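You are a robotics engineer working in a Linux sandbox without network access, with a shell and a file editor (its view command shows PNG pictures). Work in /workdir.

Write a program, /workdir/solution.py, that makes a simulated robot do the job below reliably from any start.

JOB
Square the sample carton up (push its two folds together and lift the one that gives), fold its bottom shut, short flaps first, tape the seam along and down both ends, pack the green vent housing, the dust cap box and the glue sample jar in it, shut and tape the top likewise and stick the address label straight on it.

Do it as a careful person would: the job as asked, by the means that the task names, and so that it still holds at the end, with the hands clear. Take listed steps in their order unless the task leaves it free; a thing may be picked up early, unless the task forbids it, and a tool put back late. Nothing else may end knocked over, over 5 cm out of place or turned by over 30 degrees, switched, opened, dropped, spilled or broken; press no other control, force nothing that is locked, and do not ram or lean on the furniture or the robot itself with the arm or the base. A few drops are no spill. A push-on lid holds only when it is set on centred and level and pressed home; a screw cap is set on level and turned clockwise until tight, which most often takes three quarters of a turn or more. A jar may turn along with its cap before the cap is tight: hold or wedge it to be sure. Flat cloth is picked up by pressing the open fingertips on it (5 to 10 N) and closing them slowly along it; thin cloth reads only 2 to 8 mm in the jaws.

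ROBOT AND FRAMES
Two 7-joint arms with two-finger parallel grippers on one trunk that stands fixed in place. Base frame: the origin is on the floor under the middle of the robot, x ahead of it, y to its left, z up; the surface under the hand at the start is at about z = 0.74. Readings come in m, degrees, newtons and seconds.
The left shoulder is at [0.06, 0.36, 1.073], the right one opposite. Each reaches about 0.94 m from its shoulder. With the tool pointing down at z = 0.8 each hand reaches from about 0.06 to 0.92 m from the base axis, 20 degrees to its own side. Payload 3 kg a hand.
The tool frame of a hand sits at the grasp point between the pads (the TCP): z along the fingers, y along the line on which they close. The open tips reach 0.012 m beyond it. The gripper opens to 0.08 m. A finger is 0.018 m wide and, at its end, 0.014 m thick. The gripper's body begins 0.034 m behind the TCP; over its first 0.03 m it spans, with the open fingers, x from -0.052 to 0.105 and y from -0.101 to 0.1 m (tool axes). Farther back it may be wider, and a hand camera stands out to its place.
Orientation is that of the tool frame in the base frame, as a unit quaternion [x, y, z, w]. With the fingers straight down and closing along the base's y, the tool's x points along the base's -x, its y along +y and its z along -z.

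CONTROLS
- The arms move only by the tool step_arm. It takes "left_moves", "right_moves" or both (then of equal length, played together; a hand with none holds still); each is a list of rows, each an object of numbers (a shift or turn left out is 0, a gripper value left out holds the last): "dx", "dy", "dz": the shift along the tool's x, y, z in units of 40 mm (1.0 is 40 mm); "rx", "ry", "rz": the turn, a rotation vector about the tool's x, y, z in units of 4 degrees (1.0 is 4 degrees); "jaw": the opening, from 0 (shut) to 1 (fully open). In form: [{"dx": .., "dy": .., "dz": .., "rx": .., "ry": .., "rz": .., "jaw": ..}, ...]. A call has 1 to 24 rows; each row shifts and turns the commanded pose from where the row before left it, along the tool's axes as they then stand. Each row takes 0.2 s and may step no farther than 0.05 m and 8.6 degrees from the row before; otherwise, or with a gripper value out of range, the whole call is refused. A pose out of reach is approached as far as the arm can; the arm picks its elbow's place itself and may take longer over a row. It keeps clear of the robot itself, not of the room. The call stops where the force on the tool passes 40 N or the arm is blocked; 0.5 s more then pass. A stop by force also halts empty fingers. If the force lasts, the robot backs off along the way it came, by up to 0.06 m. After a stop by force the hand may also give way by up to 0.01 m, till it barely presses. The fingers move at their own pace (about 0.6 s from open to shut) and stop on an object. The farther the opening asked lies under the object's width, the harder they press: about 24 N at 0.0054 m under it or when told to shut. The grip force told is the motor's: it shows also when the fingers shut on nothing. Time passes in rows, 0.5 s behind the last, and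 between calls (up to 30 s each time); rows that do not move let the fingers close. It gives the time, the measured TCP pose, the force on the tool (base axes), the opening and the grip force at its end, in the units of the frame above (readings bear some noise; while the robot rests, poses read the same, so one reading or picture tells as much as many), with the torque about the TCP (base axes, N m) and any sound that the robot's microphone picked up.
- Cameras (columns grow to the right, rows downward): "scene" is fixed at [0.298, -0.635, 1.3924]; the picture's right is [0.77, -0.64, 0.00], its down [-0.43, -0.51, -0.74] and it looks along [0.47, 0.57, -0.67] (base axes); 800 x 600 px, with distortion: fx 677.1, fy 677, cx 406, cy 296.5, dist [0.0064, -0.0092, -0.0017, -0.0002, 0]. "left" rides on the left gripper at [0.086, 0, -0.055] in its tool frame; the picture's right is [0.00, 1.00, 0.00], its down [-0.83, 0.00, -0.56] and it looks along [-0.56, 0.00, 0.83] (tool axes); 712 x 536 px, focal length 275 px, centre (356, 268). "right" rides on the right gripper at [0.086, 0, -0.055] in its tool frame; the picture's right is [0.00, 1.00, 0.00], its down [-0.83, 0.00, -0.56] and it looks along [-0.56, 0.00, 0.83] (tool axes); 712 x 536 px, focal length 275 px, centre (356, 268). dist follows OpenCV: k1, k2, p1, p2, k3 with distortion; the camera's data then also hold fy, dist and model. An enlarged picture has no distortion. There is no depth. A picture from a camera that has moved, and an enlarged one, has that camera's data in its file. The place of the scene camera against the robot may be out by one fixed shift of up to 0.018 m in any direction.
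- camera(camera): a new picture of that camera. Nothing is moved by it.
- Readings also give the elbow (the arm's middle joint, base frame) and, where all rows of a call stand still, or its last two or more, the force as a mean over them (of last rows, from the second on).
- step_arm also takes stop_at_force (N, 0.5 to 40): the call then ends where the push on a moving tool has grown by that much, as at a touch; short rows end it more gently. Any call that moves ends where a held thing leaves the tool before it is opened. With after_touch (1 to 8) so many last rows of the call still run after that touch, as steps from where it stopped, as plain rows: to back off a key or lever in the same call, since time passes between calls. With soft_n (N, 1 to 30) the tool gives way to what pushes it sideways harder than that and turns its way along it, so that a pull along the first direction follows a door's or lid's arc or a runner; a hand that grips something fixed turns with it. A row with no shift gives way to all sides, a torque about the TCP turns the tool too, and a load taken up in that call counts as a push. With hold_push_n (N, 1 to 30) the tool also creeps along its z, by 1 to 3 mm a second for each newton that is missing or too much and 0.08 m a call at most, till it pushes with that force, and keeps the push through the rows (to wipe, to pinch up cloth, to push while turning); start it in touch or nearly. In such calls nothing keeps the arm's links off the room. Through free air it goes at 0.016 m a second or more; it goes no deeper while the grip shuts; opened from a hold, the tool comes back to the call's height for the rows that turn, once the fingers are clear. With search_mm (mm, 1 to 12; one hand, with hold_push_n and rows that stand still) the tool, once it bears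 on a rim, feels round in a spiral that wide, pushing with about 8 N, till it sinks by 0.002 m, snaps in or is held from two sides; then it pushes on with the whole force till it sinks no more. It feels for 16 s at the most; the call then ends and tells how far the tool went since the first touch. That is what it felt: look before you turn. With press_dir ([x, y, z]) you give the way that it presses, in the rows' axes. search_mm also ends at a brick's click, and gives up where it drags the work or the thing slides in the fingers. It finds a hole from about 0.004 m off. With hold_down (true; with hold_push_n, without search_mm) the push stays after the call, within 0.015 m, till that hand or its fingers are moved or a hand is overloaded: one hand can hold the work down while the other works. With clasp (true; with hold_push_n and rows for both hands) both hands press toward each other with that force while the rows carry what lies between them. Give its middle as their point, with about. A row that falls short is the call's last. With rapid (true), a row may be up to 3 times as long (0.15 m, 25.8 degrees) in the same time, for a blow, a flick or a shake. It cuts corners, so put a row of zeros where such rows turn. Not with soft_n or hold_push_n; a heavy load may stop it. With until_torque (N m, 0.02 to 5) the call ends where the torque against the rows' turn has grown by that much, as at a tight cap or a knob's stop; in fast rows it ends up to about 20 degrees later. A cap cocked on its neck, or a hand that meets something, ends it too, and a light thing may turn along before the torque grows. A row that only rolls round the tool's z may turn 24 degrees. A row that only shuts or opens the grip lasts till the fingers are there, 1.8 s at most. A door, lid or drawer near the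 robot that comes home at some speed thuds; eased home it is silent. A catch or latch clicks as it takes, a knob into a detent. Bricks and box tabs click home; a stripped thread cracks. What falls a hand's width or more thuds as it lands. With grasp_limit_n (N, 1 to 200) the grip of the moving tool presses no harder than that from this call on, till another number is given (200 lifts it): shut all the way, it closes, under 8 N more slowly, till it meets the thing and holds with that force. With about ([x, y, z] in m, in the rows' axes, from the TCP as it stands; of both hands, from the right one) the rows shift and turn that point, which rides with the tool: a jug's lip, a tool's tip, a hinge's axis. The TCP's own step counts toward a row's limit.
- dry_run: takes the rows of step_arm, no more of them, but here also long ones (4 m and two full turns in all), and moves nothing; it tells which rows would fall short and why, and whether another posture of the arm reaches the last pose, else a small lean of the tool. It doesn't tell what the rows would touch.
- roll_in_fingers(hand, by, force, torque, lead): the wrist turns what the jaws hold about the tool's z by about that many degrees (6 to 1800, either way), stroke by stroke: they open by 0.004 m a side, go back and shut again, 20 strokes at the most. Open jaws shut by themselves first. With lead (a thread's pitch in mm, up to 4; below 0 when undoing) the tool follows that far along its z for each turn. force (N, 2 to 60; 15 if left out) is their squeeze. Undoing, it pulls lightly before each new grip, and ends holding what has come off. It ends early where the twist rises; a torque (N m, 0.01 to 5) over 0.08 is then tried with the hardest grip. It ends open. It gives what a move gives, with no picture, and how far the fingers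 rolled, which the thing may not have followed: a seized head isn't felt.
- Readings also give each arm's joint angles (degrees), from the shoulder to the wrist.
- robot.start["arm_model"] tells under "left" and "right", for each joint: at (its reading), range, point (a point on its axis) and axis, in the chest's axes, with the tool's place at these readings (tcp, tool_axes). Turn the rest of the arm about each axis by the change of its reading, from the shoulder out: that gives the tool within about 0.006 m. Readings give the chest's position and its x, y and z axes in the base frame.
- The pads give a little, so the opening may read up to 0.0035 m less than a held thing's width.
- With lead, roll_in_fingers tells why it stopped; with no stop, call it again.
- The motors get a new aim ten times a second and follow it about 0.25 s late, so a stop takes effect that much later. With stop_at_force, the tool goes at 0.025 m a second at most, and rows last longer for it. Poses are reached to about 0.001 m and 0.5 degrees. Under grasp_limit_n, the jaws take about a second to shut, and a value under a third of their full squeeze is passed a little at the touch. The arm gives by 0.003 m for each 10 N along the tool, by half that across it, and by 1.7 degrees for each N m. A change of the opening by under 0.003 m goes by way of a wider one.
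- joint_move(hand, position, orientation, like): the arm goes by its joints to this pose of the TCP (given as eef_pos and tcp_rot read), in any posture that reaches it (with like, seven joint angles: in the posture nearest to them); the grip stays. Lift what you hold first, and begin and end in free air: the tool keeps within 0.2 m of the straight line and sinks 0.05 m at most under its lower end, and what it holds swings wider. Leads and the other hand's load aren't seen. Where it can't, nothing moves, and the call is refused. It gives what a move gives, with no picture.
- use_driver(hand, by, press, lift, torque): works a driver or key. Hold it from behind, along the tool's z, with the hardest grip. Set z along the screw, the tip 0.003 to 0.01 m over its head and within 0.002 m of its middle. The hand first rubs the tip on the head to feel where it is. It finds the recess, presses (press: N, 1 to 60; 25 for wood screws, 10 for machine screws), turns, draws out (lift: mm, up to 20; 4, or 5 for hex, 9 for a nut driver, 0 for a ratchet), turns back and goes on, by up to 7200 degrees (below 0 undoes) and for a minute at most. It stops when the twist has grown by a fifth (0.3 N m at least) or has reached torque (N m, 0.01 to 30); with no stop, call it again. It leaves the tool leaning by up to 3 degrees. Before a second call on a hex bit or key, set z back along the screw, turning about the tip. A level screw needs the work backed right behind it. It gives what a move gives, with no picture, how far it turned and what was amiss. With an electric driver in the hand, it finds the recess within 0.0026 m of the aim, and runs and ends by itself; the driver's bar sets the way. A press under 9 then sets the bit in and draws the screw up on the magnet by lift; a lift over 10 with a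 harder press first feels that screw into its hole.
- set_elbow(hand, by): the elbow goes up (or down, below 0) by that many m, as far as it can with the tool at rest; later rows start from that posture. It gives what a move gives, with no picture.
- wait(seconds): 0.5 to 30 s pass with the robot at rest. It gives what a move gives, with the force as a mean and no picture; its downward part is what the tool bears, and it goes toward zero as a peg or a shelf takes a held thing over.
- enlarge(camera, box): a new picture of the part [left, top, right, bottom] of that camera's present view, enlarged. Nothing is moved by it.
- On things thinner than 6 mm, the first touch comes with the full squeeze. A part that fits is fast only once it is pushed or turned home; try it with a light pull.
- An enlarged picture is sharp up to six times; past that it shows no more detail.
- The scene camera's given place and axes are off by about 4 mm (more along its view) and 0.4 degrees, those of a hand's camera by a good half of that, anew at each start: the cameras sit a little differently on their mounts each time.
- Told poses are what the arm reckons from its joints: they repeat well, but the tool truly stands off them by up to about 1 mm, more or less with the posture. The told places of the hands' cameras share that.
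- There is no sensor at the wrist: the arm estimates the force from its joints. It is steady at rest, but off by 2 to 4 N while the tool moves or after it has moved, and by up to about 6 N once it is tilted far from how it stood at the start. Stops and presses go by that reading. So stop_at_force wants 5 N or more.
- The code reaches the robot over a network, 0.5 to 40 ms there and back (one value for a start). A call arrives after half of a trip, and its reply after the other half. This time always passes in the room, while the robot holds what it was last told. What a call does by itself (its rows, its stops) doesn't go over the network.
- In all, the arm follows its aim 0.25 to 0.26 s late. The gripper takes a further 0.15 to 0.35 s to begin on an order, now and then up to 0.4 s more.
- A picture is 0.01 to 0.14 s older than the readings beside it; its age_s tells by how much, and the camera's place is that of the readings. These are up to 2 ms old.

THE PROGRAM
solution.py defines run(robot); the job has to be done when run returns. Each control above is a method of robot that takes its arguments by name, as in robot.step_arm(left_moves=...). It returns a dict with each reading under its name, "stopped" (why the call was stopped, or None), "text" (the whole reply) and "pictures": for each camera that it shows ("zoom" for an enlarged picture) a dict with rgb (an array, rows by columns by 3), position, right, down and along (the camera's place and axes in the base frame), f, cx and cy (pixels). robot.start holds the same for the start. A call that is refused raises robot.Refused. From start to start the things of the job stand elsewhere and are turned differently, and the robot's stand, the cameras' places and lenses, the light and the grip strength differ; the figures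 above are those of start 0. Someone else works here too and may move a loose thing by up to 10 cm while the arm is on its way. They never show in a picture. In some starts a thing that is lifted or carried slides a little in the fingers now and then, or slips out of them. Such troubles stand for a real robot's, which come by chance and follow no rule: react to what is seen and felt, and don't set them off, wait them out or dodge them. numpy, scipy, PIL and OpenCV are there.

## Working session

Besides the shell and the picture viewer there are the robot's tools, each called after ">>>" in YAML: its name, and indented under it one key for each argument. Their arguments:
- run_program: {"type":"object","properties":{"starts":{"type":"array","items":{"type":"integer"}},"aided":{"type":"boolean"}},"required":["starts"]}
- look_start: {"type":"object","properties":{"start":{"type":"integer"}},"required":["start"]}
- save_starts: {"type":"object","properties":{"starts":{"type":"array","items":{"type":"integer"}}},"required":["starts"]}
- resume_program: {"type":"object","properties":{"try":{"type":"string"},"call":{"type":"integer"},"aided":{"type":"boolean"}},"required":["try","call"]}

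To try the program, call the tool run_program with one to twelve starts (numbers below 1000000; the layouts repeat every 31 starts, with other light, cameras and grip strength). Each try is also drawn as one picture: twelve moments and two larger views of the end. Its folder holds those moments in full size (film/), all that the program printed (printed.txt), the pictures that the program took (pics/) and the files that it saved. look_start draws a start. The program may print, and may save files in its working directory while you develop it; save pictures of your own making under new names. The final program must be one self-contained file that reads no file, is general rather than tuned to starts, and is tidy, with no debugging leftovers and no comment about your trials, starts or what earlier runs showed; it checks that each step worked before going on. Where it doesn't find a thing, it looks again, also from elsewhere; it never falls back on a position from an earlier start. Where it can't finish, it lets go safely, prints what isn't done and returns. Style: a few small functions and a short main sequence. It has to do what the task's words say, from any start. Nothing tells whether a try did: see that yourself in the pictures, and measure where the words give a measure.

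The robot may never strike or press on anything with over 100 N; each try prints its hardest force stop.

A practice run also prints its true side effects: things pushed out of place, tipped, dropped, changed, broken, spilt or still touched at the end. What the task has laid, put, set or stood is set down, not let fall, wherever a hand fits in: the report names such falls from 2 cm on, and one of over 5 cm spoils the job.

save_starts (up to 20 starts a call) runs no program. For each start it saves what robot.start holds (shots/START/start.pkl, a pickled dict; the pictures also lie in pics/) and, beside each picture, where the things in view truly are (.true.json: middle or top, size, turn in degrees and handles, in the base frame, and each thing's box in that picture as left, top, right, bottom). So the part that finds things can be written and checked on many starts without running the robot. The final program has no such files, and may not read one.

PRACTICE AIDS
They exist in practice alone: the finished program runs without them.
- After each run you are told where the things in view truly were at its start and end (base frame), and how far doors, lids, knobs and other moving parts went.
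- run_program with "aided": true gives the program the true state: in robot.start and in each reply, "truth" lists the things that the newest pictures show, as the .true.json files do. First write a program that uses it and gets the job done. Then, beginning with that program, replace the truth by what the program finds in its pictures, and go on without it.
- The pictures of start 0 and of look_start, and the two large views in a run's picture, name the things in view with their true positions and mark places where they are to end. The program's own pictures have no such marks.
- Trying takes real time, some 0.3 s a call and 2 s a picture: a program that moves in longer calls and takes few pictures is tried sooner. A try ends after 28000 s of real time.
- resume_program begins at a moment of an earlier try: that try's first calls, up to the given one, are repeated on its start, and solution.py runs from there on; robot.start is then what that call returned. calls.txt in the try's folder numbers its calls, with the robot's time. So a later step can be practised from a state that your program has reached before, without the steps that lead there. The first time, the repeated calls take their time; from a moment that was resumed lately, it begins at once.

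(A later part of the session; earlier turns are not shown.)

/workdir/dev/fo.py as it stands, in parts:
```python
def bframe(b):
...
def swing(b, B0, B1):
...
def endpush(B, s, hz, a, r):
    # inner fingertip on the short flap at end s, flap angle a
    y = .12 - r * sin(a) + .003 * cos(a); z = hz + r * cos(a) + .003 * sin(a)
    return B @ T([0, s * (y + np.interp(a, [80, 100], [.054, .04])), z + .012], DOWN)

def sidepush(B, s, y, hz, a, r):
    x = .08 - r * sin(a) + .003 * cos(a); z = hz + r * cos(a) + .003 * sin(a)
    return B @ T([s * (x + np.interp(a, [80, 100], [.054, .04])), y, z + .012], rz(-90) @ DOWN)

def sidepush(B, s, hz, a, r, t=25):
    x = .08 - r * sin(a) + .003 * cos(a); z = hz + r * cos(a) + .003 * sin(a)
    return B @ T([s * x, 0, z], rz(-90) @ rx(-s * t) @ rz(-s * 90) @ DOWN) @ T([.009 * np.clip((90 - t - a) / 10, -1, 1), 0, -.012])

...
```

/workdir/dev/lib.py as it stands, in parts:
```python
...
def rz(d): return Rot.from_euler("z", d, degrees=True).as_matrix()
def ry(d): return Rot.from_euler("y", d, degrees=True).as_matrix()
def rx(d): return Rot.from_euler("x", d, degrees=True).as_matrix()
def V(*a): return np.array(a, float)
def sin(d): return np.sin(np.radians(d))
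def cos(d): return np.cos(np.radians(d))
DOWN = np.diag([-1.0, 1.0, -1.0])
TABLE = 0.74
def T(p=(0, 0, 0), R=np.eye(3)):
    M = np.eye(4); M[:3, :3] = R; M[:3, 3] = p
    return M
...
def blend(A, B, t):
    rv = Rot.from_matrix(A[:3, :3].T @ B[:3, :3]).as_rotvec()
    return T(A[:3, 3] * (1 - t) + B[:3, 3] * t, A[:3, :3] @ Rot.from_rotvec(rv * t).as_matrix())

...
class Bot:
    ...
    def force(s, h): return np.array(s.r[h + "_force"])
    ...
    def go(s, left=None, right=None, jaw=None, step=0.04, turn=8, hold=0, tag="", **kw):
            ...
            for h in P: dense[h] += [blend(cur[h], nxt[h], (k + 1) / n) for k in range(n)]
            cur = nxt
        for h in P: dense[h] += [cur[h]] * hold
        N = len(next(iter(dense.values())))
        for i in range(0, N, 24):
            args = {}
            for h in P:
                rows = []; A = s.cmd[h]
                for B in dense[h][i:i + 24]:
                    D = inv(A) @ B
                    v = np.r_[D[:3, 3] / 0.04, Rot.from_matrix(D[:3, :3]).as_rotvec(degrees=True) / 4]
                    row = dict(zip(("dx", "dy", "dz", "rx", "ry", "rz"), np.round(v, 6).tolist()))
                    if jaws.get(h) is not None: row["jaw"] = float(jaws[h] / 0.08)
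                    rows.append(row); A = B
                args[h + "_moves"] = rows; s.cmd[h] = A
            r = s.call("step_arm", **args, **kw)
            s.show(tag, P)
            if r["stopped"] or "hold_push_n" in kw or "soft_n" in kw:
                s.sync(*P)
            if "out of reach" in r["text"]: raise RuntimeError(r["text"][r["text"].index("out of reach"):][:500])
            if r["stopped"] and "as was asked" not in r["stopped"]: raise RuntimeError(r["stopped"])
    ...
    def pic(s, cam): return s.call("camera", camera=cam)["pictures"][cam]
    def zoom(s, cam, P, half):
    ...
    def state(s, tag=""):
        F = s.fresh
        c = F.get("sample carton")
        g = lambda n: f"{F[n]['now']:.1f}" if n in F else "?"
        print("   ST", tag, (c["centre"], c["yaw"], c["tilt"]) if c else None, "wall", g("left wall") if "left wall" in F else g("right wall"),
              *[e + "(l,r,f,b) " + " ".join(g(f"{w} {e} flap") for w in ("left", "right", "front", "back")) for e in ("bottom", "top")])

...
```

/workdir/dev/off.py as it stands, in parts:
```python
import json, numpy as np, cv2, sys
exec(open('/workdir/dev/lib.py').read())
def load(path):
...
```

```bash
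cd /workdir
cat >> dev/fo.py <<'E'

def claw(B, y, z, w=.08, tau=25, t=55, x=.02):
    return B @ T([x, y, z], ry(-tau) @ rx(-t) @ rz(-90) @ DOWN) @ T([-.008, w / 2 + .011, -.011])

def straddle(B, y, z, x=0, t=40, tau=0):
    return B @ T([x, y, z], ry(-tau) @ rx(-t) @ rz(-90) @ DOWN) @ T([-.008, 0, -.011])
E
python3 - <<'E'
import re
s=open('/workdir/dev/lib.py').read()
s=s.replace('''                for B in dense[h][i:i + 24]:
''','''                for k, B in enumerate(dense[h][i:i + 24]):
''').replace('''row["jaw"] = float(jaws[h] / 0.08)''','''row["jaw"] = float((jaws[h][min(i + k, len(jaws[h]) - 1)] if np.ndim(jaws[h]) else jaws[h]) / 0.08)''')
open('/workdir/dev/lib.py','w').write(s)
E
cat > dev/e1.py <<'E'

def run(robot):
    b = Bot(robot)
    b.pic("scene")
    B = T([.691, -.2, TABLE], rz(64.7))
    B1 = T([.68, -.16, TABLE], rz(68))
    swing(b, B, B1)
    b.pic("right")
    B = bframe(b)
    hz = .178
    S = B @ T([-.025, 0, 0])
    out = lambda z, y=.145: S @ T([0, -y, z], DOWN)
    b.go(left=claw(B, .16, .3), right=out(.29), jaw=dict(left=.08, right=0))
    b.go(left=claw(B, .135, hz + .06), right=out(.25))
    b.go(right=out(.245, .176))
    b.go(right=out(.245, .176), jaw=.08, hold=2)
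    b.pic("left")
    aa = np.linspace(4, 98, 20)
    r = lambda a: min(.06, .024 / sin(a))
    b.go(left=[claw(B, .12 - r(a) * sin(a) + .003 * cos(a), hz + r(a) * cos(a) + .003 * sin(a)) for a in aa],
         right=[endpush(S, -1, hz, a, np.interp(a, [0, 90], [.056, .038])) for a in aa], hold=2, tag="short"); b.state()
    b.pic("right"); b.pic("scene")
    ww = np.linspace(.075, .03, 10)
    b.go(left=[claw(B, .096, hz, w) for w in ww], jaw=ww, hold=3, tag="draw"); b.state()
    b.pic("right")
    up = T([0, 0, .06])
    b.go(right=[out(.29), B @ T([-.1, -.12, .3], DOWN), up @ sidepush(B, -1, .182, -15, .06), sidepush(B, -1, .182, -15, .06)], jaw=.06); b.state()
    R = lambda a: np.interp(a, [0, 90], [.065, .03])
    b.go(right=[sidepush(B, -1, .182, a, R(a)) for a in range(0, 61, 6)], tag="two"); b.state()
    b.go(left=[claw(B, .096, hz + .003, .03), claw(B, .135, hz + .02, .03)], step=.01); b.state()
    b.go(right=[sidepush(B, -1, .182, a, R(a)) for a in range(60, 97, 6)], tag="two"); b.state()
    b.go(left=[straddle(B, .14, .182 + .075, .035), straddle(B, .09, .182 + .06, .035)], jaw=.08); b.state()
    b.go(left=[straddle(B, .09, .182 + .045, 0), straddle(B, .09, .183, 0)], step=.006, hold=2, tag="straddle"); b.state()
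    b.go(right=[up @ b.cmd["right"], T([.68, -.45, 1.0], rz(70) @ DOWN)]); b.state()
    b.pic("scene"); b.pic("left"); b.pic("right"); b.state(); bframe(b)
E
./mk dev/fo.py dev/e1.py
```

```text
(no output)
```

>>> resume_program:
  try: "017_start17"
  call: 58
  aided: true

```text
start 17: the program ran to its end; ended at 126 s after 14 calls; force stops 1, the hardest at 44 N; side effects: lab carton left bottom is still touched; lab carton right bottom is still touched; picture: runs/021_start17/film.png
truly, at the start (base frame, m): sample carton middle [0.687, -0.195, 0.742], turned -98.0 degrees; green vent housing middle [0.57, 0.078, 0.755], turned -88.0 degrees; sample carton inside top [0.643, -0.189, 0.823], turned -98.0 degrees; dust cap box middle [0.677, 0.145, 0.758], turned -1.0 degrees; glue sample jar middle [0.888, -0.111, 0.762], turned -27.0 degrees; address label middle [0.89, 0.084, 0.815], turned -110.0 degrees; sample carton back bottom flap middle [0.574, -0.341, 0.751], turned to 0.0 degrees (shut 90.0, open 0.0); sample carton right bottom flap middle [0.573, -0.381, 0.745], turned to -0.0 degrees (shut 90.0, open 0.0); sample carton back wall middle [0.665, -0.353, 0.751], turned to 178.0 degrees (shut 90.0, open 0.0); sample carton right wall middle [0.659, -0.393, 0.745], turned to 2.0 degrees (shut 90.0, open 0.0); sample carton front bottom flap middle [0.597, -0.182, 0.742], turned to 0.0 degrees (shut 90.0, open 0.0); sample carton left bottom flap middle [0.606, -0.143, 0.748], turned to 0.0 degrees (shut 90.0, open 0.0); sample carton back top flap middle [0.755, -0.366, 0.751], turned to 0.0 degrees (shut 90.0, open 0.0); sample carton right top flap middle [0.746, -0.405, 0.745], turned to -0.0 degrees (shut 90.0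, open 0.0); sample carton left wall middle [0.693, -0.155, 0.748], turned to 2.0 degrees (shut 90.0, open 0.0); sample carton front top flap middle [0.778, -0.208, 0.742], turned to 0.0 degrees (shut 90.0, open 0.0)
truly, at the end (base frame, m): sample carton middle [0.646, -0.257, 0.871], turned -18.0 degrees; dust cap box middle [0.677, 0.145, 0.758], turned -1.0 degrees; glue sample jar middle [0.888, -0.111, 0.762], turned -27.0 degrees; address label middle [0.89, 0.084, 0.815], turned -110.0 degrees; sample carton right bottom flap middle [0.766, -0.206, 0.941], turned to 56.6 degrees (shut 90.0, open 0.0); sample carton left bottom flap middle [0.589, -0.156, 0.949], turned to 40.3 degrees (shut 90.0, open 0.0); sample carton right wall middle [0.797, -0.22, 0.871], turned to 82.6 degrees (shut 90.0, open 0.0); sample carton left wall middle [0.565, -0.145, 0.871], turned to 82.6 degrees (shut 90.0, open 0.0); sample carton back bottom flap middle [0.717, -0.103, 0.962], turned to -7.7 degrees (shut 90.0, open 0.0); sample carton front bottom flap middle [0.645, -0.259, 0.963], turned to -3.4 degrees (shut 90.0, open 0.0); sample carton back wall middle [0.715, -0.108, 0.871], turned to 97.4 degrees (shut 90.0, open 0.0); sample carton right top flap middle [0.797, -0.22, 0.784], turned to -0.0 degrees (shut 90.0, open 0.0); sample carton left top flap middle [0.565, -0.145, 0.784], turned to -0.0 degrees (shut 90.0, open 0.0); sample carton front top flap middle [0.646, -0.256, 0.78], turned to 0.7 degrees (shut 90.0, open 0.0); leaflet middle [1.096, -0.368, 0.873], turned -98.0 degrees; label feeder middle [0.914, 0.075, 0.777], turned -110.0 degrees
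truly, parts that move: sample carton back bottom flap turns from 90 (shut) to 0 (open) degrees: 0 at the start, -7.7 to 0 on the way, -7.7 at the end; sample carton right bottom flap turns from 90 (shut) to 0 (open) degrees: -0 at the start, -0.5 to 56.6 on the way, 56.6 at the end; sample carton back wall turns from 90 (shut) to 0 (open) degrees: 178 at the start, 89.7 to 178 on the way, 97.4 at the end; sample carton right wall turns from 90 (shut) to 0 (open) degrees: 2 at the start, 2 to 90.3 on the way, 82.6 at the end; sample carton front bottom flap turns from 90 (shut) to 0 (open) degrees: 0 at the start, -3.4 to 0.1 on the way, -3.4 at the end; sample carton left bottom flap turns from 90 (shut) to 0 (open) degrees: 0 at the start, 0 to 40.3 on the way, 40.3 at the end; sample carton back top flap turns from 90 (shut) to 0 (open) degrees: 0 at the start, -0.7 to 0.2 on the way, -0.7 at the end; sample carton right top flap turns from 90 (shut) to 0 (open) degrees: -0 at the start, -0 to -0 on the way, -0 at the end
```

```bash
cd /workdir && ./pr 190 | tail -n +9 ; ./mo 3 500 -6
```

```text
 B [ 0.6765 -0.173 0.871 ] 74.3
#9 117s l [ 535 -70 1073] e[0 0 0] a0.2 F[1 0 3] o0.0801 q[ 5 9 45 121 -88 46 84]
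#9 117s r [ 809 -236 1030] e[-1 0 0] a0.4 F[1 1 0] o0.0 q[ -5 47 26 58 -18 79 -57]
#10 118s l [ 559 -78 1012] e[ 1 -1 0] a0.2 F[ 3 -2 3] o0.0801 q[ 6 21 45 118 -99 51 90]
#10 118s r [ 809 -236 990] e[0 0 0] a0.5 F[ 1 -1 1] o0.0 q[ -6 47 25 63 -19 74 -57]
#11 119s r [ 838 -245 984] e[-1 0 -1] a0.4 F[-1 0 0] o0.0 q[ -2 58 24 45 -20 81 -60]
#12 121s r [ 838 -245 985] e[-1 0 0] a0.5 F[ 0 0 -1] o0.0798 q[ -2 58 24 45 -20 81 -60]
#14 126s short l [594 -88 969] e[-3 -1 18] a3.1 F[-6 6 8] o0.0795 q[ 8 30 41 112 -108 50 95] stopped in row 21 (right hand): the force on the tool passed its limit at 44 N (the 
#14 126s short r [ 797 -238 959] e[ 9 -8 32] a2.9 F[ 5 -5 6] o0.0795 q[ -8 47 26 68 -17 70 -57] stopped in row 21 (right hand): the force on the tool passed its limit at 44 N (the read
~~~^^^^^^^
 File "solution.py", line 182, in run
 b.go(left=[claw(B, .12 - r(a) * sin(a) + .003 * cos(a), hz + r(a) * cos(a) + .003 * sin(a)) for a in aa],
 ~~~~^^^^^^^^^^^^^^^^^^^^^^^^^^^^^^^^^^^^^^^^^^^^^^^^^^^^^^^^^^^^^^^^^^^^^^^^^^^^^^^^^^^^^^^^^^^^^^^^^^^^^
 right=[endpush(S, -1, hz, a, np.interp(a, [0, 90], [.056, .038])) for a in aa], hold=2, tag="short"); b.state()
 ^^^^^^^^^^^^^^^^^^^^^^^^^^^^^^^^^^^^^^^^^^^^^^^^^^^^^^^^^^^^^^^^^^^^^^^^^^^^^^^^^^^^^^^^^^^^^^^^^^^^
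 File "solution.py", line 77, in go
 if r["stopped"] and "as was asked" not in r["stopped"]: raise RuntimeError(r["stopped"])
 ^^^^^^^^^^^^^^^^^^^^^^^^^^^^^^^^
RuntimeError: stopped in row 21 (right hand): the force on the tool passed its limit at 44 N (the readings are from after the stop); the commanded pose is now the measured one
```

```bash
cd /workdir && cat >> dev/fo.py <<'E'

def swing(b, B0, B1):
    at = lambda B, z: dict(left=B @ T([0, .1215, z], rx(-6) @ DOWN), right=B @ T([0, -.1215, z], DOWN))
    b.go(**at(B0, .29), jaw=.04)
    b.go(**at(B0, .24), step=.02)
    b.go(**at(B0, .24), jaw=0, tag="pinch")
    P = [at(blend(B0, B1, t), .243) for t in np.linspace(0, 1, 12)]
    b.go(left=[p["left"] for p in P], right=[p["right"] for p in P], tag="swing")
    b.go(**at(B1, .24)); b.go(**at(B1, .24), jaw=.04); b.state()
    b.go(**at(B1, .29))
E
sed -i 's/T(\[0, .1215, z\], rx(-6) @ DOWN)/T([0, .1215, z], DOWN)/' dev/fo.py
./mk dev/fo.py dev/e1.py
```

```text
(no output)
```

>>> resume_program:
  try: "017_start17"
  call: 58
  aided: true

```text
start 17: the program ran to its end; ended at 128 s after 15 calls; force stops 1, the hardest at 40 N; side effects: lab carton left bottom is still touched; lab carton right bottom is still touched; picture: runs/022_start17/film.png
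truly, at the start (base frame, m): sample carton middle [0.687, -0.195, 0.742], turned -98.0 degrees; green vent housing middle [0.57, 0.078, 0.755], turned -88.0 degrees; sample carton inside top [0.643, -0.189, 0.823], turned -98.0 degrees; dust cap box middle [0.677, 0.145, 0.758], turned -1.0 degrees; glue sample jar middle [0.888, -0.111, 0.762], turned -27.0 degrees; address label middle [0.89, 0.084, 0.815], turned -110.0 degrees; sample carton back bottom flap middle [0.574, -0.341, 0.751], turned to 0.0 degrees (shut 90.0, open 0.0); sample carton right bottom flap middle [0.573, -0.381, 0.745], turned to -0.0 degrees (shut 90.0, open 0.0); sample carton back wall middle [0.665, -0.353, 0.751], turned to 178.0 degrees (shut 90.0, open 0.0); sample carton right wall middle [0.659, -0.393, 0.745], turned to 2.0 degrees (shut 90.0, open 0.0); sample carton front bottom flap middle [0.597, -0.182, 0.742], turned to 0.0 degrees (shut 90.0, open 0.0); sample carton left bottom flap middle [0.606, -0.143, 0.748], turned to 0.0 degrees (shut 90.0, open 0.0); sample carton back top flap middle [0.755, -0.366, 0.751], turned to 0.0 degrees (shut 90.0, open 0.0); sample carton right top flap middle [0.746, -0.405, 0.745], turned to -0.0 degrees (shut 90.0, open 0.0); sample carton left wall middle [0.693, -0.155, 0.748], turned to 2.0 degrees (shut 90.0, open 0.0); sample carton front top flap middle [0.778, -0.208, 0.742], turned to 0.0 degrees (shut 90.0, open 0.0)
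truly, at the end (base frame, m): sample carton middle [0.642, -0.241, 0.871], turned -25.0 degrees; dust cap box middle [0.677, 0.145, 0.758], turned -1.0 degrees; glue sample jar middle [0.888, -0.111, 0.762], turned -27.0 degrees; address label middle [0.89, 0.084, 0.815], turned -110.0 degrees; sample carton right bottom flap middle [0.763, -0.204, 0.938], turned to 61.5 degrees (shut 90.0, open 0.0); sample carton left bottom flap middle [0.596, -0.134, 0.948], turned to 42.0 degrees (shut 90.0, open 0.0); sample carton right wall middle [0.794, -0.222, 0.871], turned to 84.0 degrees (shut 90.0, open 0.0); sample carton left wall middle [0.573, -0.12, 0.871], turned to 84.0 degrees (shut 90.0, open 0.0); sample carton back bottom flap middle [0.727, -0.096, 0.962], turned to -6.9 degrees (shut 90.0, open 0.0); sample carton front bottom flap middle [0.641, -0.243, 0.963], turned to -2.4 degrees (shut 90.0, open 0.0); sample carton back wall middle [0.725, -0.1, 0.871], turned to 96.0 degrees (shut 90.0, open 0.0); sample carton right top flap middle [0.794, -0.222, 0.784], turned to -0.0 degrees (shut 90.0, open 0.0); sample carton left top flap middle [0.573, -0.12, 0.784], turned to -0.0 degrees (shut 90.0, open 0.0); sample carton front top flap middle [0.643, -0.239, 0.78], turned to 3.1 degrees (shut 90.0, open 0.0); leaflet middle [1.096, -0.368, 0.873], turned -98.0 degrees; label feeder middle [0.914, 0.075, 0.777], turned -110.0 degrees
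truly, parts that move: sample carton back bottom flap turns from 90 (shut) to 0 (open) degrees: 0 at the start, -6.9 to 0 on the way, -6.9 at the end; sample carton right bottom flap turns from 90 (shut) to 0 (open) degrees: -0 at the start, -0.4 to 61.5 on the way, 61.5 at the end; sample carton back wall turns from 90 (shut) to 0 (open) degrees: 178 at the start, 89.7 to 178 on the way, 96 at the end; sample carton right wall turns from 90 (shut) to 0 (open) degrees: 2 at the start, 2 to 90.3 on the way, 84 at the end; sample carton front bottom flap turns from 90 (shut) to 0 (open) degrees: 0 at the start, -2.4 to 0.1 on the way, -2.4 at the end; sample carton left bottom flap turns from 90 (shut) to 0 (open) degrees: 0 at the start, 0 to 42 on the way, 42 at the end; sample carton back top flap turns from 90 (shut) to 0 (open) degrees: 0 at the start, -1.4 to 0.4 on the way, -1.4 at the end; sample carton right top flap turns from 90 (shut) to 0 (open) degrees: -0 at the start, -0 to -0 on the way, -0 at the end
```

```bash
cd /workdir && ./pr 190 | tail -n +5 | sed -E 's/ q\[[^]]*\]?//'; ./mo 3 500 -6
```

```text
#3 109s r [ 800 -251 980] e[-1 1 0] a0.4 F[ 0 1 -1] o0.04
#4 110s pinch l [ 581 -148 980] e[0 0 0] a0.1 F[-2 1 1] o0.0031
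#4 110s pinch r [ 800 -252 979] e[ 0 0 -1] a0.2 F[ 2 0 -2] o0.0031
#5 113s swing l [ 568 -114 983] e[0 0 0] a0.2 F[-2 0 0] o0.0031
#5 113s swing r [ 793 -206 983] e[0 0 0] a0.1 F[ 1 0 -1] o0.0031
#6 114s l [ 567 -114 980] e[0 0 0] a0.4 F[-2 1 0] o0.0031
#6 114s r [ 793 -205 980] e[0 0 0] a0.1 F[0 1 0] o0.0031
#7 115s l [ 568 -114 980] e[0 0 0] a0.4 F[-2 2 1] o0.04
#7 115s r [ 792 -206 980] e[-1 -1 0] a0.1 F[ 0 -1 -1] o0.04
 ST ([0.65, -0.236, 0.871], -22.0, 90) wall 89.8 bottom(l,r,f,b) 0.1 0.4 0.1 0.0 top(l,r,f,b) -0.0 -0.0 0.4 ?
#8 116s l [ 568 -114 1030] e[1 0 0] a0.4 F[ 0 -1 -1] o0.04
#8 116s r [ 792 -206 1030] e[-1 0 0] a0.1 F[-1 1 1] o0.04
 B [ 0.68 -0.16 0.871] 68.3
#10 119s l [ 549 -43 1073] e[-1 0 0] a0.8 F[ 1 -1 3] o0.0801
#10 119s r [ 805 -237 1030] e[0 0 0] a0.3 F[ 0 -1 1] o0.0
#11 120s l [ 573 -52 1011] e[0 0 0] a0.7 F[0 0 4] o0.0801
#11 120s r [ 805 -237 991] e[0 0 1] a0.3 F[1 0 0] o0.0
#12 121s r [ 834 -249 984] e[ 0 0 -1] a0.3 F[-1 -1 -1] o0.0
#13 123s r [ 834 -248 985] e[0 0 0] a0.3 F[1 0 1] o0.0798
#15 128s short l [608 -66 967] e[-2 1 16] a3.1 F[-5 6 9] o0.0795 stopped in row 22 (right hand): the force on the tool passed its limit at 40 N (the 
#15 128s short r [ 793 -239 954] e[ 8 -10 27] a2.2 F[ 6 -6 3] o0.079 stopped in row 22 (right hand): the force on the tool passed its limit at 40 N (the re
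~~~^^^^^^^
 File "solution.py", line 192, in run
 b.go(left=[claw(B, .12 - r(a) * sin(a) + .003 * cos(a), hz + r(a) * cos(a) + .003 * sin(a)) for a in aa],
 ~~~~^^^^^^^^^^^^^^^^^^^^^^^^^^^^^^^^^^^^^^^^^^^^^^^^^^^^^^^^^^^^^^^^^^^^^^^^^^^^^^^^^^^^^^^^^^^^^^^^^^^^^
 right=[endpush(S, -1, hz, a, np.interp(a, [0, 90], [.056, .038])) for a in aa], hold=2, tag="short"); b.state()
 ^^^^^^^^^^^^^^^^^^^^^^^^^^^^^^^^^^^^^^^^^^^^^^^^^^^^^^^^^^^^^^^^^^^^^^^^^^^^^^^^^^^^^^^^^^^^^^^^^^^^
 File "solution.py", line 77, in go
 if r["stopped"] and "as was asked" not in r["stopped"]: raise RuntimeError(r["stopped"])
 ^^^^^^^^^^^^^^^^^^^^^^^^^^^^^^^^
RuntimeError: stopped in row 22 (right hand): the force on the tool passed its limit at 40 N (the readings are from after the stop); the commanded pose is now the measured one
```

```bash
cd /workdir && cp dev/e1.py dev/e3.py && cat > dev/e1.py <<'E'

def run(robot):
    b = Bot(robot)
    b.pic("scene"); b.pic("right")
    B = T([.68, -.16, TABLE], rz(68.3))
    hz = .178
    S = B @ T([-.025, 0, 0])
    r = lambda a: min(.06, .024 / sin(a))
    b.show = lambda *a: None
    for a in np.linspace(4, 98, 20)[1:]:
        b.go(left=claw(B, .12 - r(a) * sin(a) + .003 * cos(a), hz + r(a) * cos(a) + .003 * sin(a)), right=endpush(S, -1, hz, a, np.interp(a, [0, 90], [.056, .038])), hold=2)
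        print(round(a), *[np.round(B[:3, :3].T @ b.force(h)) for h in ("left", "right")], *[np.round(B[:3, :3].T @ b.r[h + "_moment"], 2) for h in ("left", "right")], end=""); b.state()
        if max(np.linalg.norm(b.force(h)) for h in ("left", "right")) > 22: break
    b.pic("right"); b.pic("left"); b.zoom("scene", [.68, -.16, .95], .2)
E
./mk dev/fo.py dev/e1.py
```

```text
(no output)
```

>>> resume_program:
  try: "022_start17"
  call: 72
  aided: true

```text
start 17: the program ran to its end; ended at 138 s after 19 calls; force stops 0; side effects: lab carton left bottom is still touched; lab carton back bottom is still touched; lab carton right bottom is still touched; picture: runs/023_start17/film.png
truly, at the start (base frame, m): sample carton middle [0.687, -0.195, 0.742], turned -98.0 degrees; green vent housing middle [0.57, 0.078, 0.755], turned -88.0 degrees; sample carton inside top [0.643, -0.189, 0.823], turned -98.0 degrees; dust cap box middle [0.677, 0.145, 0.758], turned -1.0 degrees; glue sample jar middle [0.888, -0.111, 0.762], turned -27.0 degrees; address label middle [0.89, 0.084, 0.815], turned -110.0 degrees; sample carton back bottom flap middle [0.574, -0.341, 0.751], turned to 0.0 degrees (shut 90.0, open 0.0); sample carton right bottom flap middle [0.573, -0.381, 0.745], turned to -0.0 degrees (shut 90.0, open 0.0); sample carton back wall middle [0.665, -0.353, 0.751], turned to 178.0 degrees (shut 90.0, open 0.0); sample carton right wall middle [0.659, -0.393, 0.745], turned to 2.0 degrees (shut 90.0, open 0.0); sample carton front bottom flap middle [0.597, -0.182, 0.742], turned to 0.0 degrees (shut 90.0, open 0.0); sample carton left bottom flap middle [0.606, -0.143, 0.748], turned to 0.0 degrees (shut 90.0, open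 0.0); sample carton back top flap middle [0.755, -0.366, 0.751], turned to 0.0 degrees (shut 90.0, open 0.0); sample carton right top flap middle [0.746, -0.405, 0.745], turned to -0.0 degrees (shut 90.0, open 0.0); sample carton left wall middle [0.693, -0.155, 0.748], turned to 2.0 degrees (shut 90.0, open 0.0); sample carton front top flap middle [0.778, -0.208, 0.742], turned to 0.0 degrees (shut 90.0, open 0.0)
truly, at the end (base frame, m): sample carton middle [0.636, -0.232, 0.871], turned -25.0 degrees; dust cap box middle [0.677, 0.145, 0.758], turned -1.0 degrees; glue sample jar middle [0.888, -0.111, 0.762], turned -27.0 degrees; address label middle [0.89, 0.084, 0.815], turned -110.0 degrees; sample carton right bottom flap middle [0.768, -0.198, 0.945], turned to 49.4 degrees (shut 90.0, open 0.0); sample carton left bottom flap middle [0.593, -0.127, 0.95], turned to 37.6 degrees (shut 90.0, open 0.0); sample carton right wall middle [0.794, -0.216, 0.871], turned to 79.6 degrees (shut 90.0, open 0.0); sample carton left wall middle [0.573, -0.113, 0.871], turned to 79.6 degrees (shut 90.0, open 0.0); sample carton back bottom flap middle [0.732, -0.092, 0.962], turned to -9.0 degrees (shut 90.0, open 0.0); sample carton front bottom flap middle [0.635, -0.235, 0.962], turned to -5.3 degrees (shut 90.0, open 0.0); sample carton back wall middle [0.73, -0.097, 0.871], turned to 100.4 degrees (shut 90.0, open 0.0); sample carton right top flap middle [0.793, -0.216, 0.784], turned to -0.0 degrees (shut 90.0, open 0.0); sample carton left top flap middle [0.573, -0.113, 0.784], turned to -0.0 degrees (shut 90.0, open 0.0); sample carton front top flap middle [0.637, -0.23, 0.78], turned to 3.1 degrees (shut 90.0, open 0.0); leaflet middle [1.096, -0.368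, 0.873], turned -98.0 degrees; label feeder middle [0.914, 0.075, 0.777], turned -110.0 degrees
truly, parts that move: sample carton back bottom flap turns from 90 (shut) to 0 (open) degrees: 0 at the start, -9 to 0 on the way, -9 at the end; sample carton right bottom flap turns from 90 (shut) to 0 (open) degrees: -0 at the start, -0.4 to 49.4 on the way, 49.4 at the end; sample carton back wall turns from 90 (shut) to 0 (open) degrees: 178 at the start, 89.7 to 178 on the way, 100.4 at the end; sample carton right wall turns from 90 (shut) to 0 (open) degrees: 2 at the start, 2 to 90.3 on the way, 79.6 at the end; sample carton front bottom flap turns from 90 (shut) to 0 (open) degrees: 0 at the start, -5.3 to 0.1 on the way, -5.3 at the end; sample carton left bottom flap turns from 90 (shut) to 0 (open) degrees: 0 at the start, 0 to 37.6 on the way, 37.6 at the end; sample carton back top flap turns from 90 (shut) to 0 (open) degrees: 0 at the start, 0 to 0.4 on the way, 0.4 at the end; sample carton right top flap turns from 90 (shut) to 0 (open) degrees: -0 at the start, -0 to -0 on the way, -0 at the end
```

```bash
cd /workdir && ./pr 220; ./mo 3 530 -3
```

```text
runs/023_start17
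9 [2. 3. 4.] [-1. -1. 1.] [ 0.31 0.16 -0.49] [-0.05 -0.05 -0.05] ST ([0.641, -0.231, 0.872], -23.0, 90) wall 80.2 bottom(l,r,f,b) 9.3 12.2 0.0 0.0 top(l,r,f,b) -0.0 -0.0 0.5 ?
14 [3. 5. 5.] [ 0. -4. 4.] [ 0.37 0.13 -0.53] [ 0.01 0.07 -0.12] ST ([0.638, -0.229, 0.872], -24.0, 90) wall 79.2 bottom(l,r,f,b) 13.5 14.4 -0.2 -0.3 top(l,r,f,b) -0.0 -0.0 0.5 ?
19 [2. 6. 5.] [ 0. -5. 2.] [ 0.35 0.1 -0.45] [ 0.14 0.05 -0.02] ST ([0.638, -0.229, 0.872], -24.0, 90) wall 79.1 bottom(l,r,f,b) 17.1 19.3 -0.9 -1.4 top(l,r,f,b) -0.0 -0.0 1.2 ?
24 [2. 6. 6.] [ 1. -5. 2.] [ 0.48 0.21 -0.41] [0.13 0.03 0.02] ST ([0.637, -0.229, 0.871], -25.0, 90) wall 79.2 bottom(l,r,f,b) 21.0 23.0 -1.7 -2.1 top(l,r,f,b) -0.0 -0.0 1.4 ?
29 [ 2. 1. 11.] [ 0. -6. 6.] [ 0.43 0.56 -0.4 ] [ 0.36 -0.17 0.04] ST ([0.637, -0.229, 0.871], -25.0, 90) wall 79.4 bottom(l,r,f,b) 25.1 27.0 -2.5 -2.9 top(l,r,f,b) -0.0 -0.0 1.5 ?
34 [-0. 1. 10.] [ 1. -4. 6.] [ 0.23 0.49 -0.2 ] [ 0.27 -0.1 -0.05] ST ([0.637, -0.23, 0.871], -25.0, 90) wall 79.5 bottom(l,r,f,b) 27.4 30.8 -3.0 -3.7 top(l,r,f,b) -0.0 -0.0 1.8 ?
39 [ 0. 1. 13.] [ 2. -4. 6.] [ 0.37 0.56 -0.25] [ 0.31 -0.12 -0.05] ST ([0.637, -0.23, 0.871], -25.0, 90) wall 79.5 bottom(l,r,f,b) 29.4 34.6 -3.4 -4.6 top(l,r,f,b) -0.0 -0.0 2.0 ?
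44 [ 0. 1. 14.] [ 1. -2. 8.] [ 0.34 0.6 -0.07] [ 0.56 -0.22 0. ] ST ([0.637, -0.23, 0.871], -25.0, 90) wall 79.5 bottom(l,r,f,b) 31.2 39.1 -3.8 -5.8 top(l,r,f,b) -0.0 -0.0 2.1 ?
49 [ 1. 2. 15.] [-1. -2. 11.] [ 0.37 0.66 -0.15] [ 0.72 -0.24 -0.02] ST ([0.636, -0.231, 0.871], -25.0, 90) wall 79.5 bottom(l,r,f,b) 33.8 42.3 -4.4 -6.8 top(l,r,f,b) -0.0 -0.0 2.5 ?
53 [ 1. 2. 16.] [ 1. -2. 12.] [ 0.3 0.76 -0.11] [ 0.47 -0.09 -0.04] ST ([0.636, -0.231, 0.871], -25.0, 90) wall 79.6 bottom(l,r,f,b) 34.6 44.7 -4.6 -7.5 top(l,r,f,b) -0.0 -0.0 2.6 ?
58 [ 2. 4. 18.] [-0. -3. 15.] [ 0.24 0.81 -0.08] [ 0.68 -0.09 -0.15] ST ([0.636, -0.232, 0.871], -25.0, 90) wall 79.6 bottom(l,r,f,b) 35.9 47.0 -4.9 -8.2 top(l,r,f,b) -0.0 -0.0 3.1 ?
63 [ 1. 6. 21.] [ 0. -2. 19.] [0.13 0.89 0.03] [0.96 0.02 0.04] ST ([0.636, -0.232, 0.871], -25.0, 90) wall 79.6 bottom(l,r,f,b) 37.0 48.2 -5.1 -8.6 top(l,r,f,b) -0.0 -0.0 3.1 ?
68 [ 2. 7. 23.] [-2. -1. 21.] [0.03 0.97 0.03] [ 1.08 -0.28 0.13] ST ([0.636, -0.232, 0.871], -25.0, 90) wall 79.6 bottom(l,r,f,b) 37.6 49.3 -5.3 -9.0 top(l,r,f,b) -0.0 -0.0 3.1 ?
```

View /workdir/v/m.jpg

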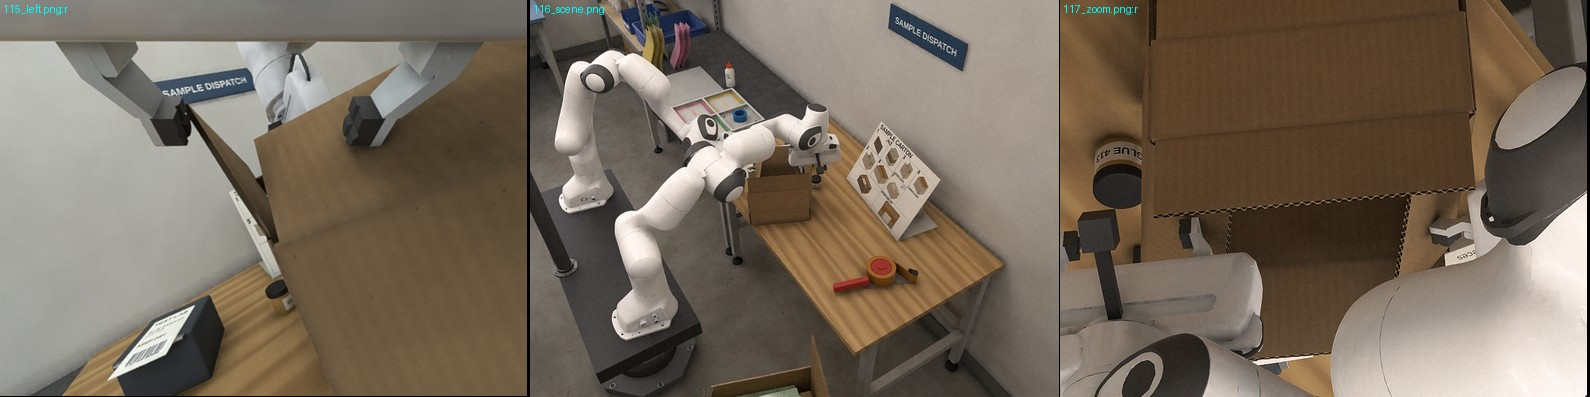

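```bash
cd /workdir && cat >> dev/fo.py <<'E'

def shut(b, B, hz):
    hl = hz + .004
    S = B @ T([-.015, 0, 0])
    out = lambda z, y=.145: S @ T([0, -y, hz + z], DOWN)
    b.go(left=straddle(S, .16, hz + .11, t=50), right=out(.11), jaw=dict(left=.08, right=0))
    b.go(left=straddle(S, .135, hz + .05, t=50), right=out(.07))
    b.go(right=out(.067, .178))
    b.go(right=out(.067, .178), jaw=.08, hold=2); b.state()
    r = lambda a: np.interp(a, [0, 30, 70], [.045, .036, .024])
    for aa in (np.linspace(2, 20, 5), np.linspace(25, 60, 8), np.linspace(65, 102, 8)):
        b.go(left=[straddle(S, .12 - r(a) * sin(a) + .003 * cos(a) + .01 * (a < 30), hz + r(a) * cos(a) + .003 * sin(a), t=50) for a in aa],
             right=[endpush(S, -1, hz, a, np.interp(a, [0, 90], [.054, .036])) for a in aa], tag="short"); b.state()
    b.go(left=[straddle(S, .105, hz + .025, t=50), straddle(S, .145, hz + .04, t=50), claw(B, .145, hz + .035)], step=.015); b.state()
    b.go(left=[claw(B, .102, hz + .028), claw(B, .096, hz)], step=.006, tag="claw"); b.state()
    b.pic("left")
    ww = np.linspace(.075, .03, 10)
    b.go(left=[claw(B, .096, hz, w) for w in ww], jaw=ww, hold=3, tag="draw"); b.state()
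    b.pic("right")
    up = T([0, 0, .06])
    b.go(right=[out(.11), B @ T([-.1, -.12, hz + .12], DOWN), up @ sidepush(B, -1, hl, -15, .06), sidepush(B, -1, hl, -15, .06)], jaw=.06); b.state()
    R = lambda a: np.interp(a, [0, 90], [.055, .04])
    b.go(right=[sidepush(B, -1, hl, a, R(a)) for a in range(0, 61, 6)], tag="two"); b.state()
    b.go(left=[claw(B, .096, hz + .003, .03), claw(B, .135, hz + .02, .03)], step=.01); b.state()
    b.go(right=[sidepush(B, -1, hl, a, R(a)) for a in range(60, 97, 6)], tag="two"); b.state()
    b.go(left=[straddle(B, .14, hl + .075, .035), straddle(B, .09, hl + .06, .035)], jaw=.08); b.state()
    b.go(left=[straddle(B, .09, hl + .045, 0), straddle(B, .09, hl + .001, 0)], step=.006, hold=2, tag="straddle"); b.state()
    b.go(right=[up @ b.cmd["right"], T([.68, -.45, 1.0], rz(70) @ DOWN)]); b.state()
E
cat > dev/e1.py <<'E'

def run(robot):
    b = Bot(robot)
    b.pic("scene"); b.pic("right")
    shut(b, bframe(b), .178)
    b.pic("left"); b.pic("right"); b.state(); bframe(b)
E
./mk dev/fo.py dev/e1.py
```

```text
(no output)
```

>>> resume_program:
  try: "022_start17"
  call: 67
  aided: true

```text
start 17: the program ran to its end; ended at 141 s after 15 calls; force stops 1, the hardest at 40 N; side effects: lab carton left bottom is still touched; lab carton back bottom is still touched; lab carton front bottom is still touched; picture: runs/024_start17/film.png
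truly, at the start (base frame, m): sample carton middle [0.687, -0.195, 0.742], turned -98.0 degrees; green vent housing middle [0.57, 0.078, 0.755], turned -88.0 degrees; sample carton inside top [0.643, -0.189, 0.823], turned -98.0 degrees; dust cap box middle [0.677, 0.145, 0.758], turned -1.0 degrees; glue sample jar middle [0.888, -0.111, 0.762], turned -27.0 degrees; address label middle [0.89, 0.084, 0.815], turned -110.0 degrees; sample carton back bottom flap middle [0.574, -0.341, 0.751], turned to 0.0 degrees (shut 90.0, open 0.0); sample carton right bottom flap middle [0.573, -0.381, 0.745], turned to -0.0 degrees (shut 90.0, open 0.0); sample carton back wall middle [0.665, -0.353, 0.751], turned to 178.0 degrees (shut 90.0, open 0.0); sample carton right wall middle [0.659, -0.393, 0.745], turned to 2.0 degrees (shut 90.0, open 0.0); sample carton front bottom flap middle [0.597, -0.182, 0.742], turned to 0.0 degrees (shut 90.0, open 0.0); sample carton left bottom flap middle [0.606, -0.143, 0.748], turned to 0.0 degrees (shut 90.0, open 0.0); sample carton back top flap middle [0.755, -0.366, 0.751], turned to 0.0 degrees (shut 90.0, open 0.0); sample carton right top flap middle [0.746, -0.405, 0.745], turned to -0.0 degrees (shut 90.0, open 0.0); sample carton left wall middle [0.693, -0.155, 0.748], turned to 2.0 degrees (shut 90.0, open 0.0); sample carton front top flap middle [0.778, -0.208, 0.742], turned to 0.0 degrees (shut 90.0, open 0.0)
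truly, at the end (base frame, m): sample carton middle [0.641, -0.255, 0.871], turned -22.0 degrees; green vent housing middle [0.57, 0.078, 0.755], turned -88.0 degrees; glue sample jar middle [0.888, -0.111, 0.762], turned -27.0 degrees; address label middle [0.89, 0.084, 0.815], turned -110.0 degrees; sample carton front bottom flap middle [0.641, -0.254, 0.962], turned to 1.2 degrees (shut 90.0, open 0.0); sample carton left bottom flap middle [0.595, -0.148, 0.923], turned to 83.1 degrees (shut 90.0, open 0.0); sample carton back bottom flap middle [0.696, -0.114, 0.961], turned to 17.5 degrees (shut 90.0, open 0.0); sample carton left wall middle [0.558, -0.133, 0.871], turned to 90.5 degrees (shut 90.0, open 0.0); sample carton back wall middle [0.7, -0.102, 0.872], turned to 89.5 degrees (shut 90.0, open 0.0); sample carton left top flap middle [0.558, -0.133, 0.784], turned to -0.0 degrees (shut 90.0, open 0.0); sample carton front top flap middle [0.643, -0.25, 0.78], turned to 6.9 degrees (shut 90.0, open 0.0); sample carton right top flap middle [0.784, -0.223, 0.784], turned to -0.0 degrees (shut 90.0, open 0.0); label feeder middle [0.914, 0.075, 0.777], turned -110.0 degrees
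truly, parts that move: sample carton back bottom flap turns from 90 (shut) to 0 (open) degrees: 0 at the start, -0.2 to 22.6 on the way, 17.5 at the end; sample carton right bottom flap turns from 90 (shut) to 0 (open) degrees: -0 at the start, -0.4 to 96.8 on the way, 79.6 at the end; sample carton back wall turns from 90 (shut) to 0 (open) degrees: 178 at the start, 89.2 to 178 on the way, 89.5 at the end; sample carton right wall turns from 90 (shut) to 0 (open) degrees: 2 at the start, 2 to 90.8 on the way, 90.5 at the end; sample carton front bottom flap turns from 90 (shut) to 0 (open) degrees: 0 at the start, -1.3 to 1.2 on the way, 1.2 at the end; sample carton left bottom flap turns from 90 (shut) to 0 (open) degrees: 0 at the start, 0 to 89.3 on the way, 83.1 at the end; sample carton back top flap turns from 90 (shut) to 0 (open) degrees: 0 at the start, -4.4 to 0.6 on the way, -4.4 at the end; sample carton right top flap turns from 90 (shut) to 0 (open) degrees: -0 at the start, -0 to -0 on the way, -0 at the end
```

```bash
cd /workdir && ./pr 190 | tail -n +8 | sed -E 's/ q\[[^]]*\]?//; s/\(l,r,f,b\)//g'; ./mo 2 500 -4
```

```text
#6 123s r [ 840 -241 986] e[ 0 -1 1] a0.3 F[1 0 0] o0.0798
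 ST ([0.649, -0.236, 0.871], -22.0, 90) wall 89.8 bottom 0.6 3.1 0.1 0.0 top -0.0 -0.0 0.4 ?
#7 124s short l [ 559 -129 971] e[-1 0 3] a0.3 F[-4 4 8] o0.0798
#7 124s short r [ 824 -234 981] e[ 1 -1 3] a0.3 F[ 3 -2 5] o0.0795
 ST ([0.649, -0.236, 0.871], -22.0, 90) wall 89.8 bottom 15.9 17.5 0.0 0.0 top -0.0 -0.0 0.4 ?
#8 126s short l [ 580 -137 953] e[0 0 6] a0.4 F[ 1 1 14] o0.0801
#8 126s short r [ 803 -225 958] e[-1 0 5] a0.6 F[ 1 -1 6] o0.0801
 ST ([0.649, -0.236, 0.871], -22.0, 90) wall 89.8 bottom 53.2 54.4 -1.3 0.0 top -0.0 -0.0 0.1 ?
#9 128s short l [ 582 -137 934] e[-1 0 5] a0.8 F[ 0 3 13] o0.0801
#9 128s short r [ 790 -221 928] e[ 0 -2 3] a0.4 F[ 4 -2 5] o0.0798
 ST ([0.649, -0.236, 0.871], -22.0, 90) wall 90.8 bottom 89.3 95.9 -1.1 -0.2 top -0.0 -0.0 0.4 ?
#10 131s l [563 -49 986] e[0 0 0] a0.2 F[1 0 4] o0.0801
 ST ([0.649, -0.236, 0.871], -22.0, 90) wall 90.8 bottom 43.5 96.2 -1.1 -0.2 top -0.0 -0.0 0.2 ?
#11 134s claw l [610 -66 954] e[1 0 3] a0.9 F[ 1 1 11] o0.0798
 ST ([0.649, -0.236, 0.871], -22.0, 90) wall 90.8 bottom 88.5 96.6 -1.1 -0.2 top -0.0 -0.0 ? 0.6
#13 138s draw l [603 -85 948] e[3 2 8] a1.0 F[ 2 7 20] o0.0308
 ST ([0.644, -0.246, 0.871], -19.0, 90) wall 87.6 bottom 81.1 96.8 -1.1 22.6 top -0.0 -0.0 ? -4.4
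#15 141s r [ 638 -264 1012] e[ 0 0 25] a0.2 F[-2 -3 4] o0.0599 stopped in row 12 (right hand): the force on the tool passed its limit at 40 N (the readings 
 "solution.py", line 210, in run
 try: _run(robot)
 ~~~~^^^^^^^
 File "solution.py", line 205, in run
 shut(b, bframe(b), .178)
 ~~~~^^^^^^^^^^^^^^^^^^^^
 File "solution.py", line 193, in shut
 b.go(right=[out(.11), B @ T([-.1, -.12, hz + .12], DOWN), up @ sidepush(B, -1, hl, -15, .06), sidepush(B, -1, hl, -15, .06)], jaw=.06); b.state()
 ~~~~^^^^^^^^^^^^^^^^^^^^^^^^^^^^^^^^^^^^^^^^^^^^^^^^^^^^^^^^^^^^^^^^^^^^^^^^^^^^^^^^^^^^^^^^^^^^^^^^^^^^^^^^^^^^^^^^^^^^^^^^^^^^^^^^^^
 File "solution.py", line 77, in go
 if r["stopped"] and "as was asked" not in r["stopped"]: raise RuntimeError(r["stopped"])
 ^^^^^^^^^^^^^^^^^^^^^^^^^^^^^^^^
RuntimeError: stopped in row 12 (right hand): the force on the tool passed its limit at 40 N (the readings are from after the stop); the commanded pose is now the measured one
```

```bash
cd /workdir && python3 - <<'E'
s=open('/workdir/dev/fo.py').read()
s=s.replace('''    b.go(left=[claw(B, .102, hz + .028), claw(B, .096, hz)], step=.006, tag="claw"); b.state()''','''    b.go(left=[claw(B, .12 - .026 * sin(a) + .003 * cos(a), hz + .026 * cos(a) + .003 * sin(a) - .004 * (a > 80), x=.018) for a in range(30, 101, 10)], tag="claw"); b.state()''')
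s=s.replace('''    ww = np.linspace(.075, .03, 10)
    b.go(left=[claw(B, .096, hz, w) for w in ww], jaw=ww, hold=3, tag="draw"); b.state()
''','''    def draw(a):
        d = V(.08 - .054 * sin(a) + .003 * cos(a) - .018, .004 + .054 * cos(a) + .003 * sin(a) + .001)
        n = np.linalg.norm(d); w = np.sqrt(n * n - .024 ** 2) - .011
        return claw(B, .094, hz - .0055, w, np.degrees(np.arctan2(d[1], d[0]) - np.arcsin(.024 / n)), x=.018), w
    for aa in (np.arange(0, 21, 5), np.arange(25, 46, 5)):
        P, ww = zip(*[draw(a) for a in aa])
        b.go(left=[b.cmd["left"], *P], jaw=ww, hold=2, tag="draw"); b.state()
''')
s=s.replace('r = lambda a: np.interp(a, [0, 30, 70], [.045, .036, .024])','r = lambda a: np.interp(a, [0, 60], [.032, .03])')
s=s.replace('straddle(S, .135, hz + .05, t=50)','straddle(S, .14, hz + .032, t=50)')
s=s.replace('+ .01 * (a < 30)','+ .016 * max(0, sin(40 - a))')
s=s.replace('''    b.go(right=[out(.11), B @ T([-.1''','''    assert b.T["back bottom flap"]["now"] > 30
    b.go(right=[out(.11), B @ T([-.1''')
s=s.replace('np.interp(a, [0, 90], [.054, .036])','np.interp(a, [0, 90], [.042, .037])').replace('out(.067, .178)','out(.054, .178)').replace('right=out(.07))','right=out(.06, .15))')
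open('/workdir/dev/fo.py','w').write(s)
E
./mk dev/fo.py dev/e1.py
```

```text
(no output)
```

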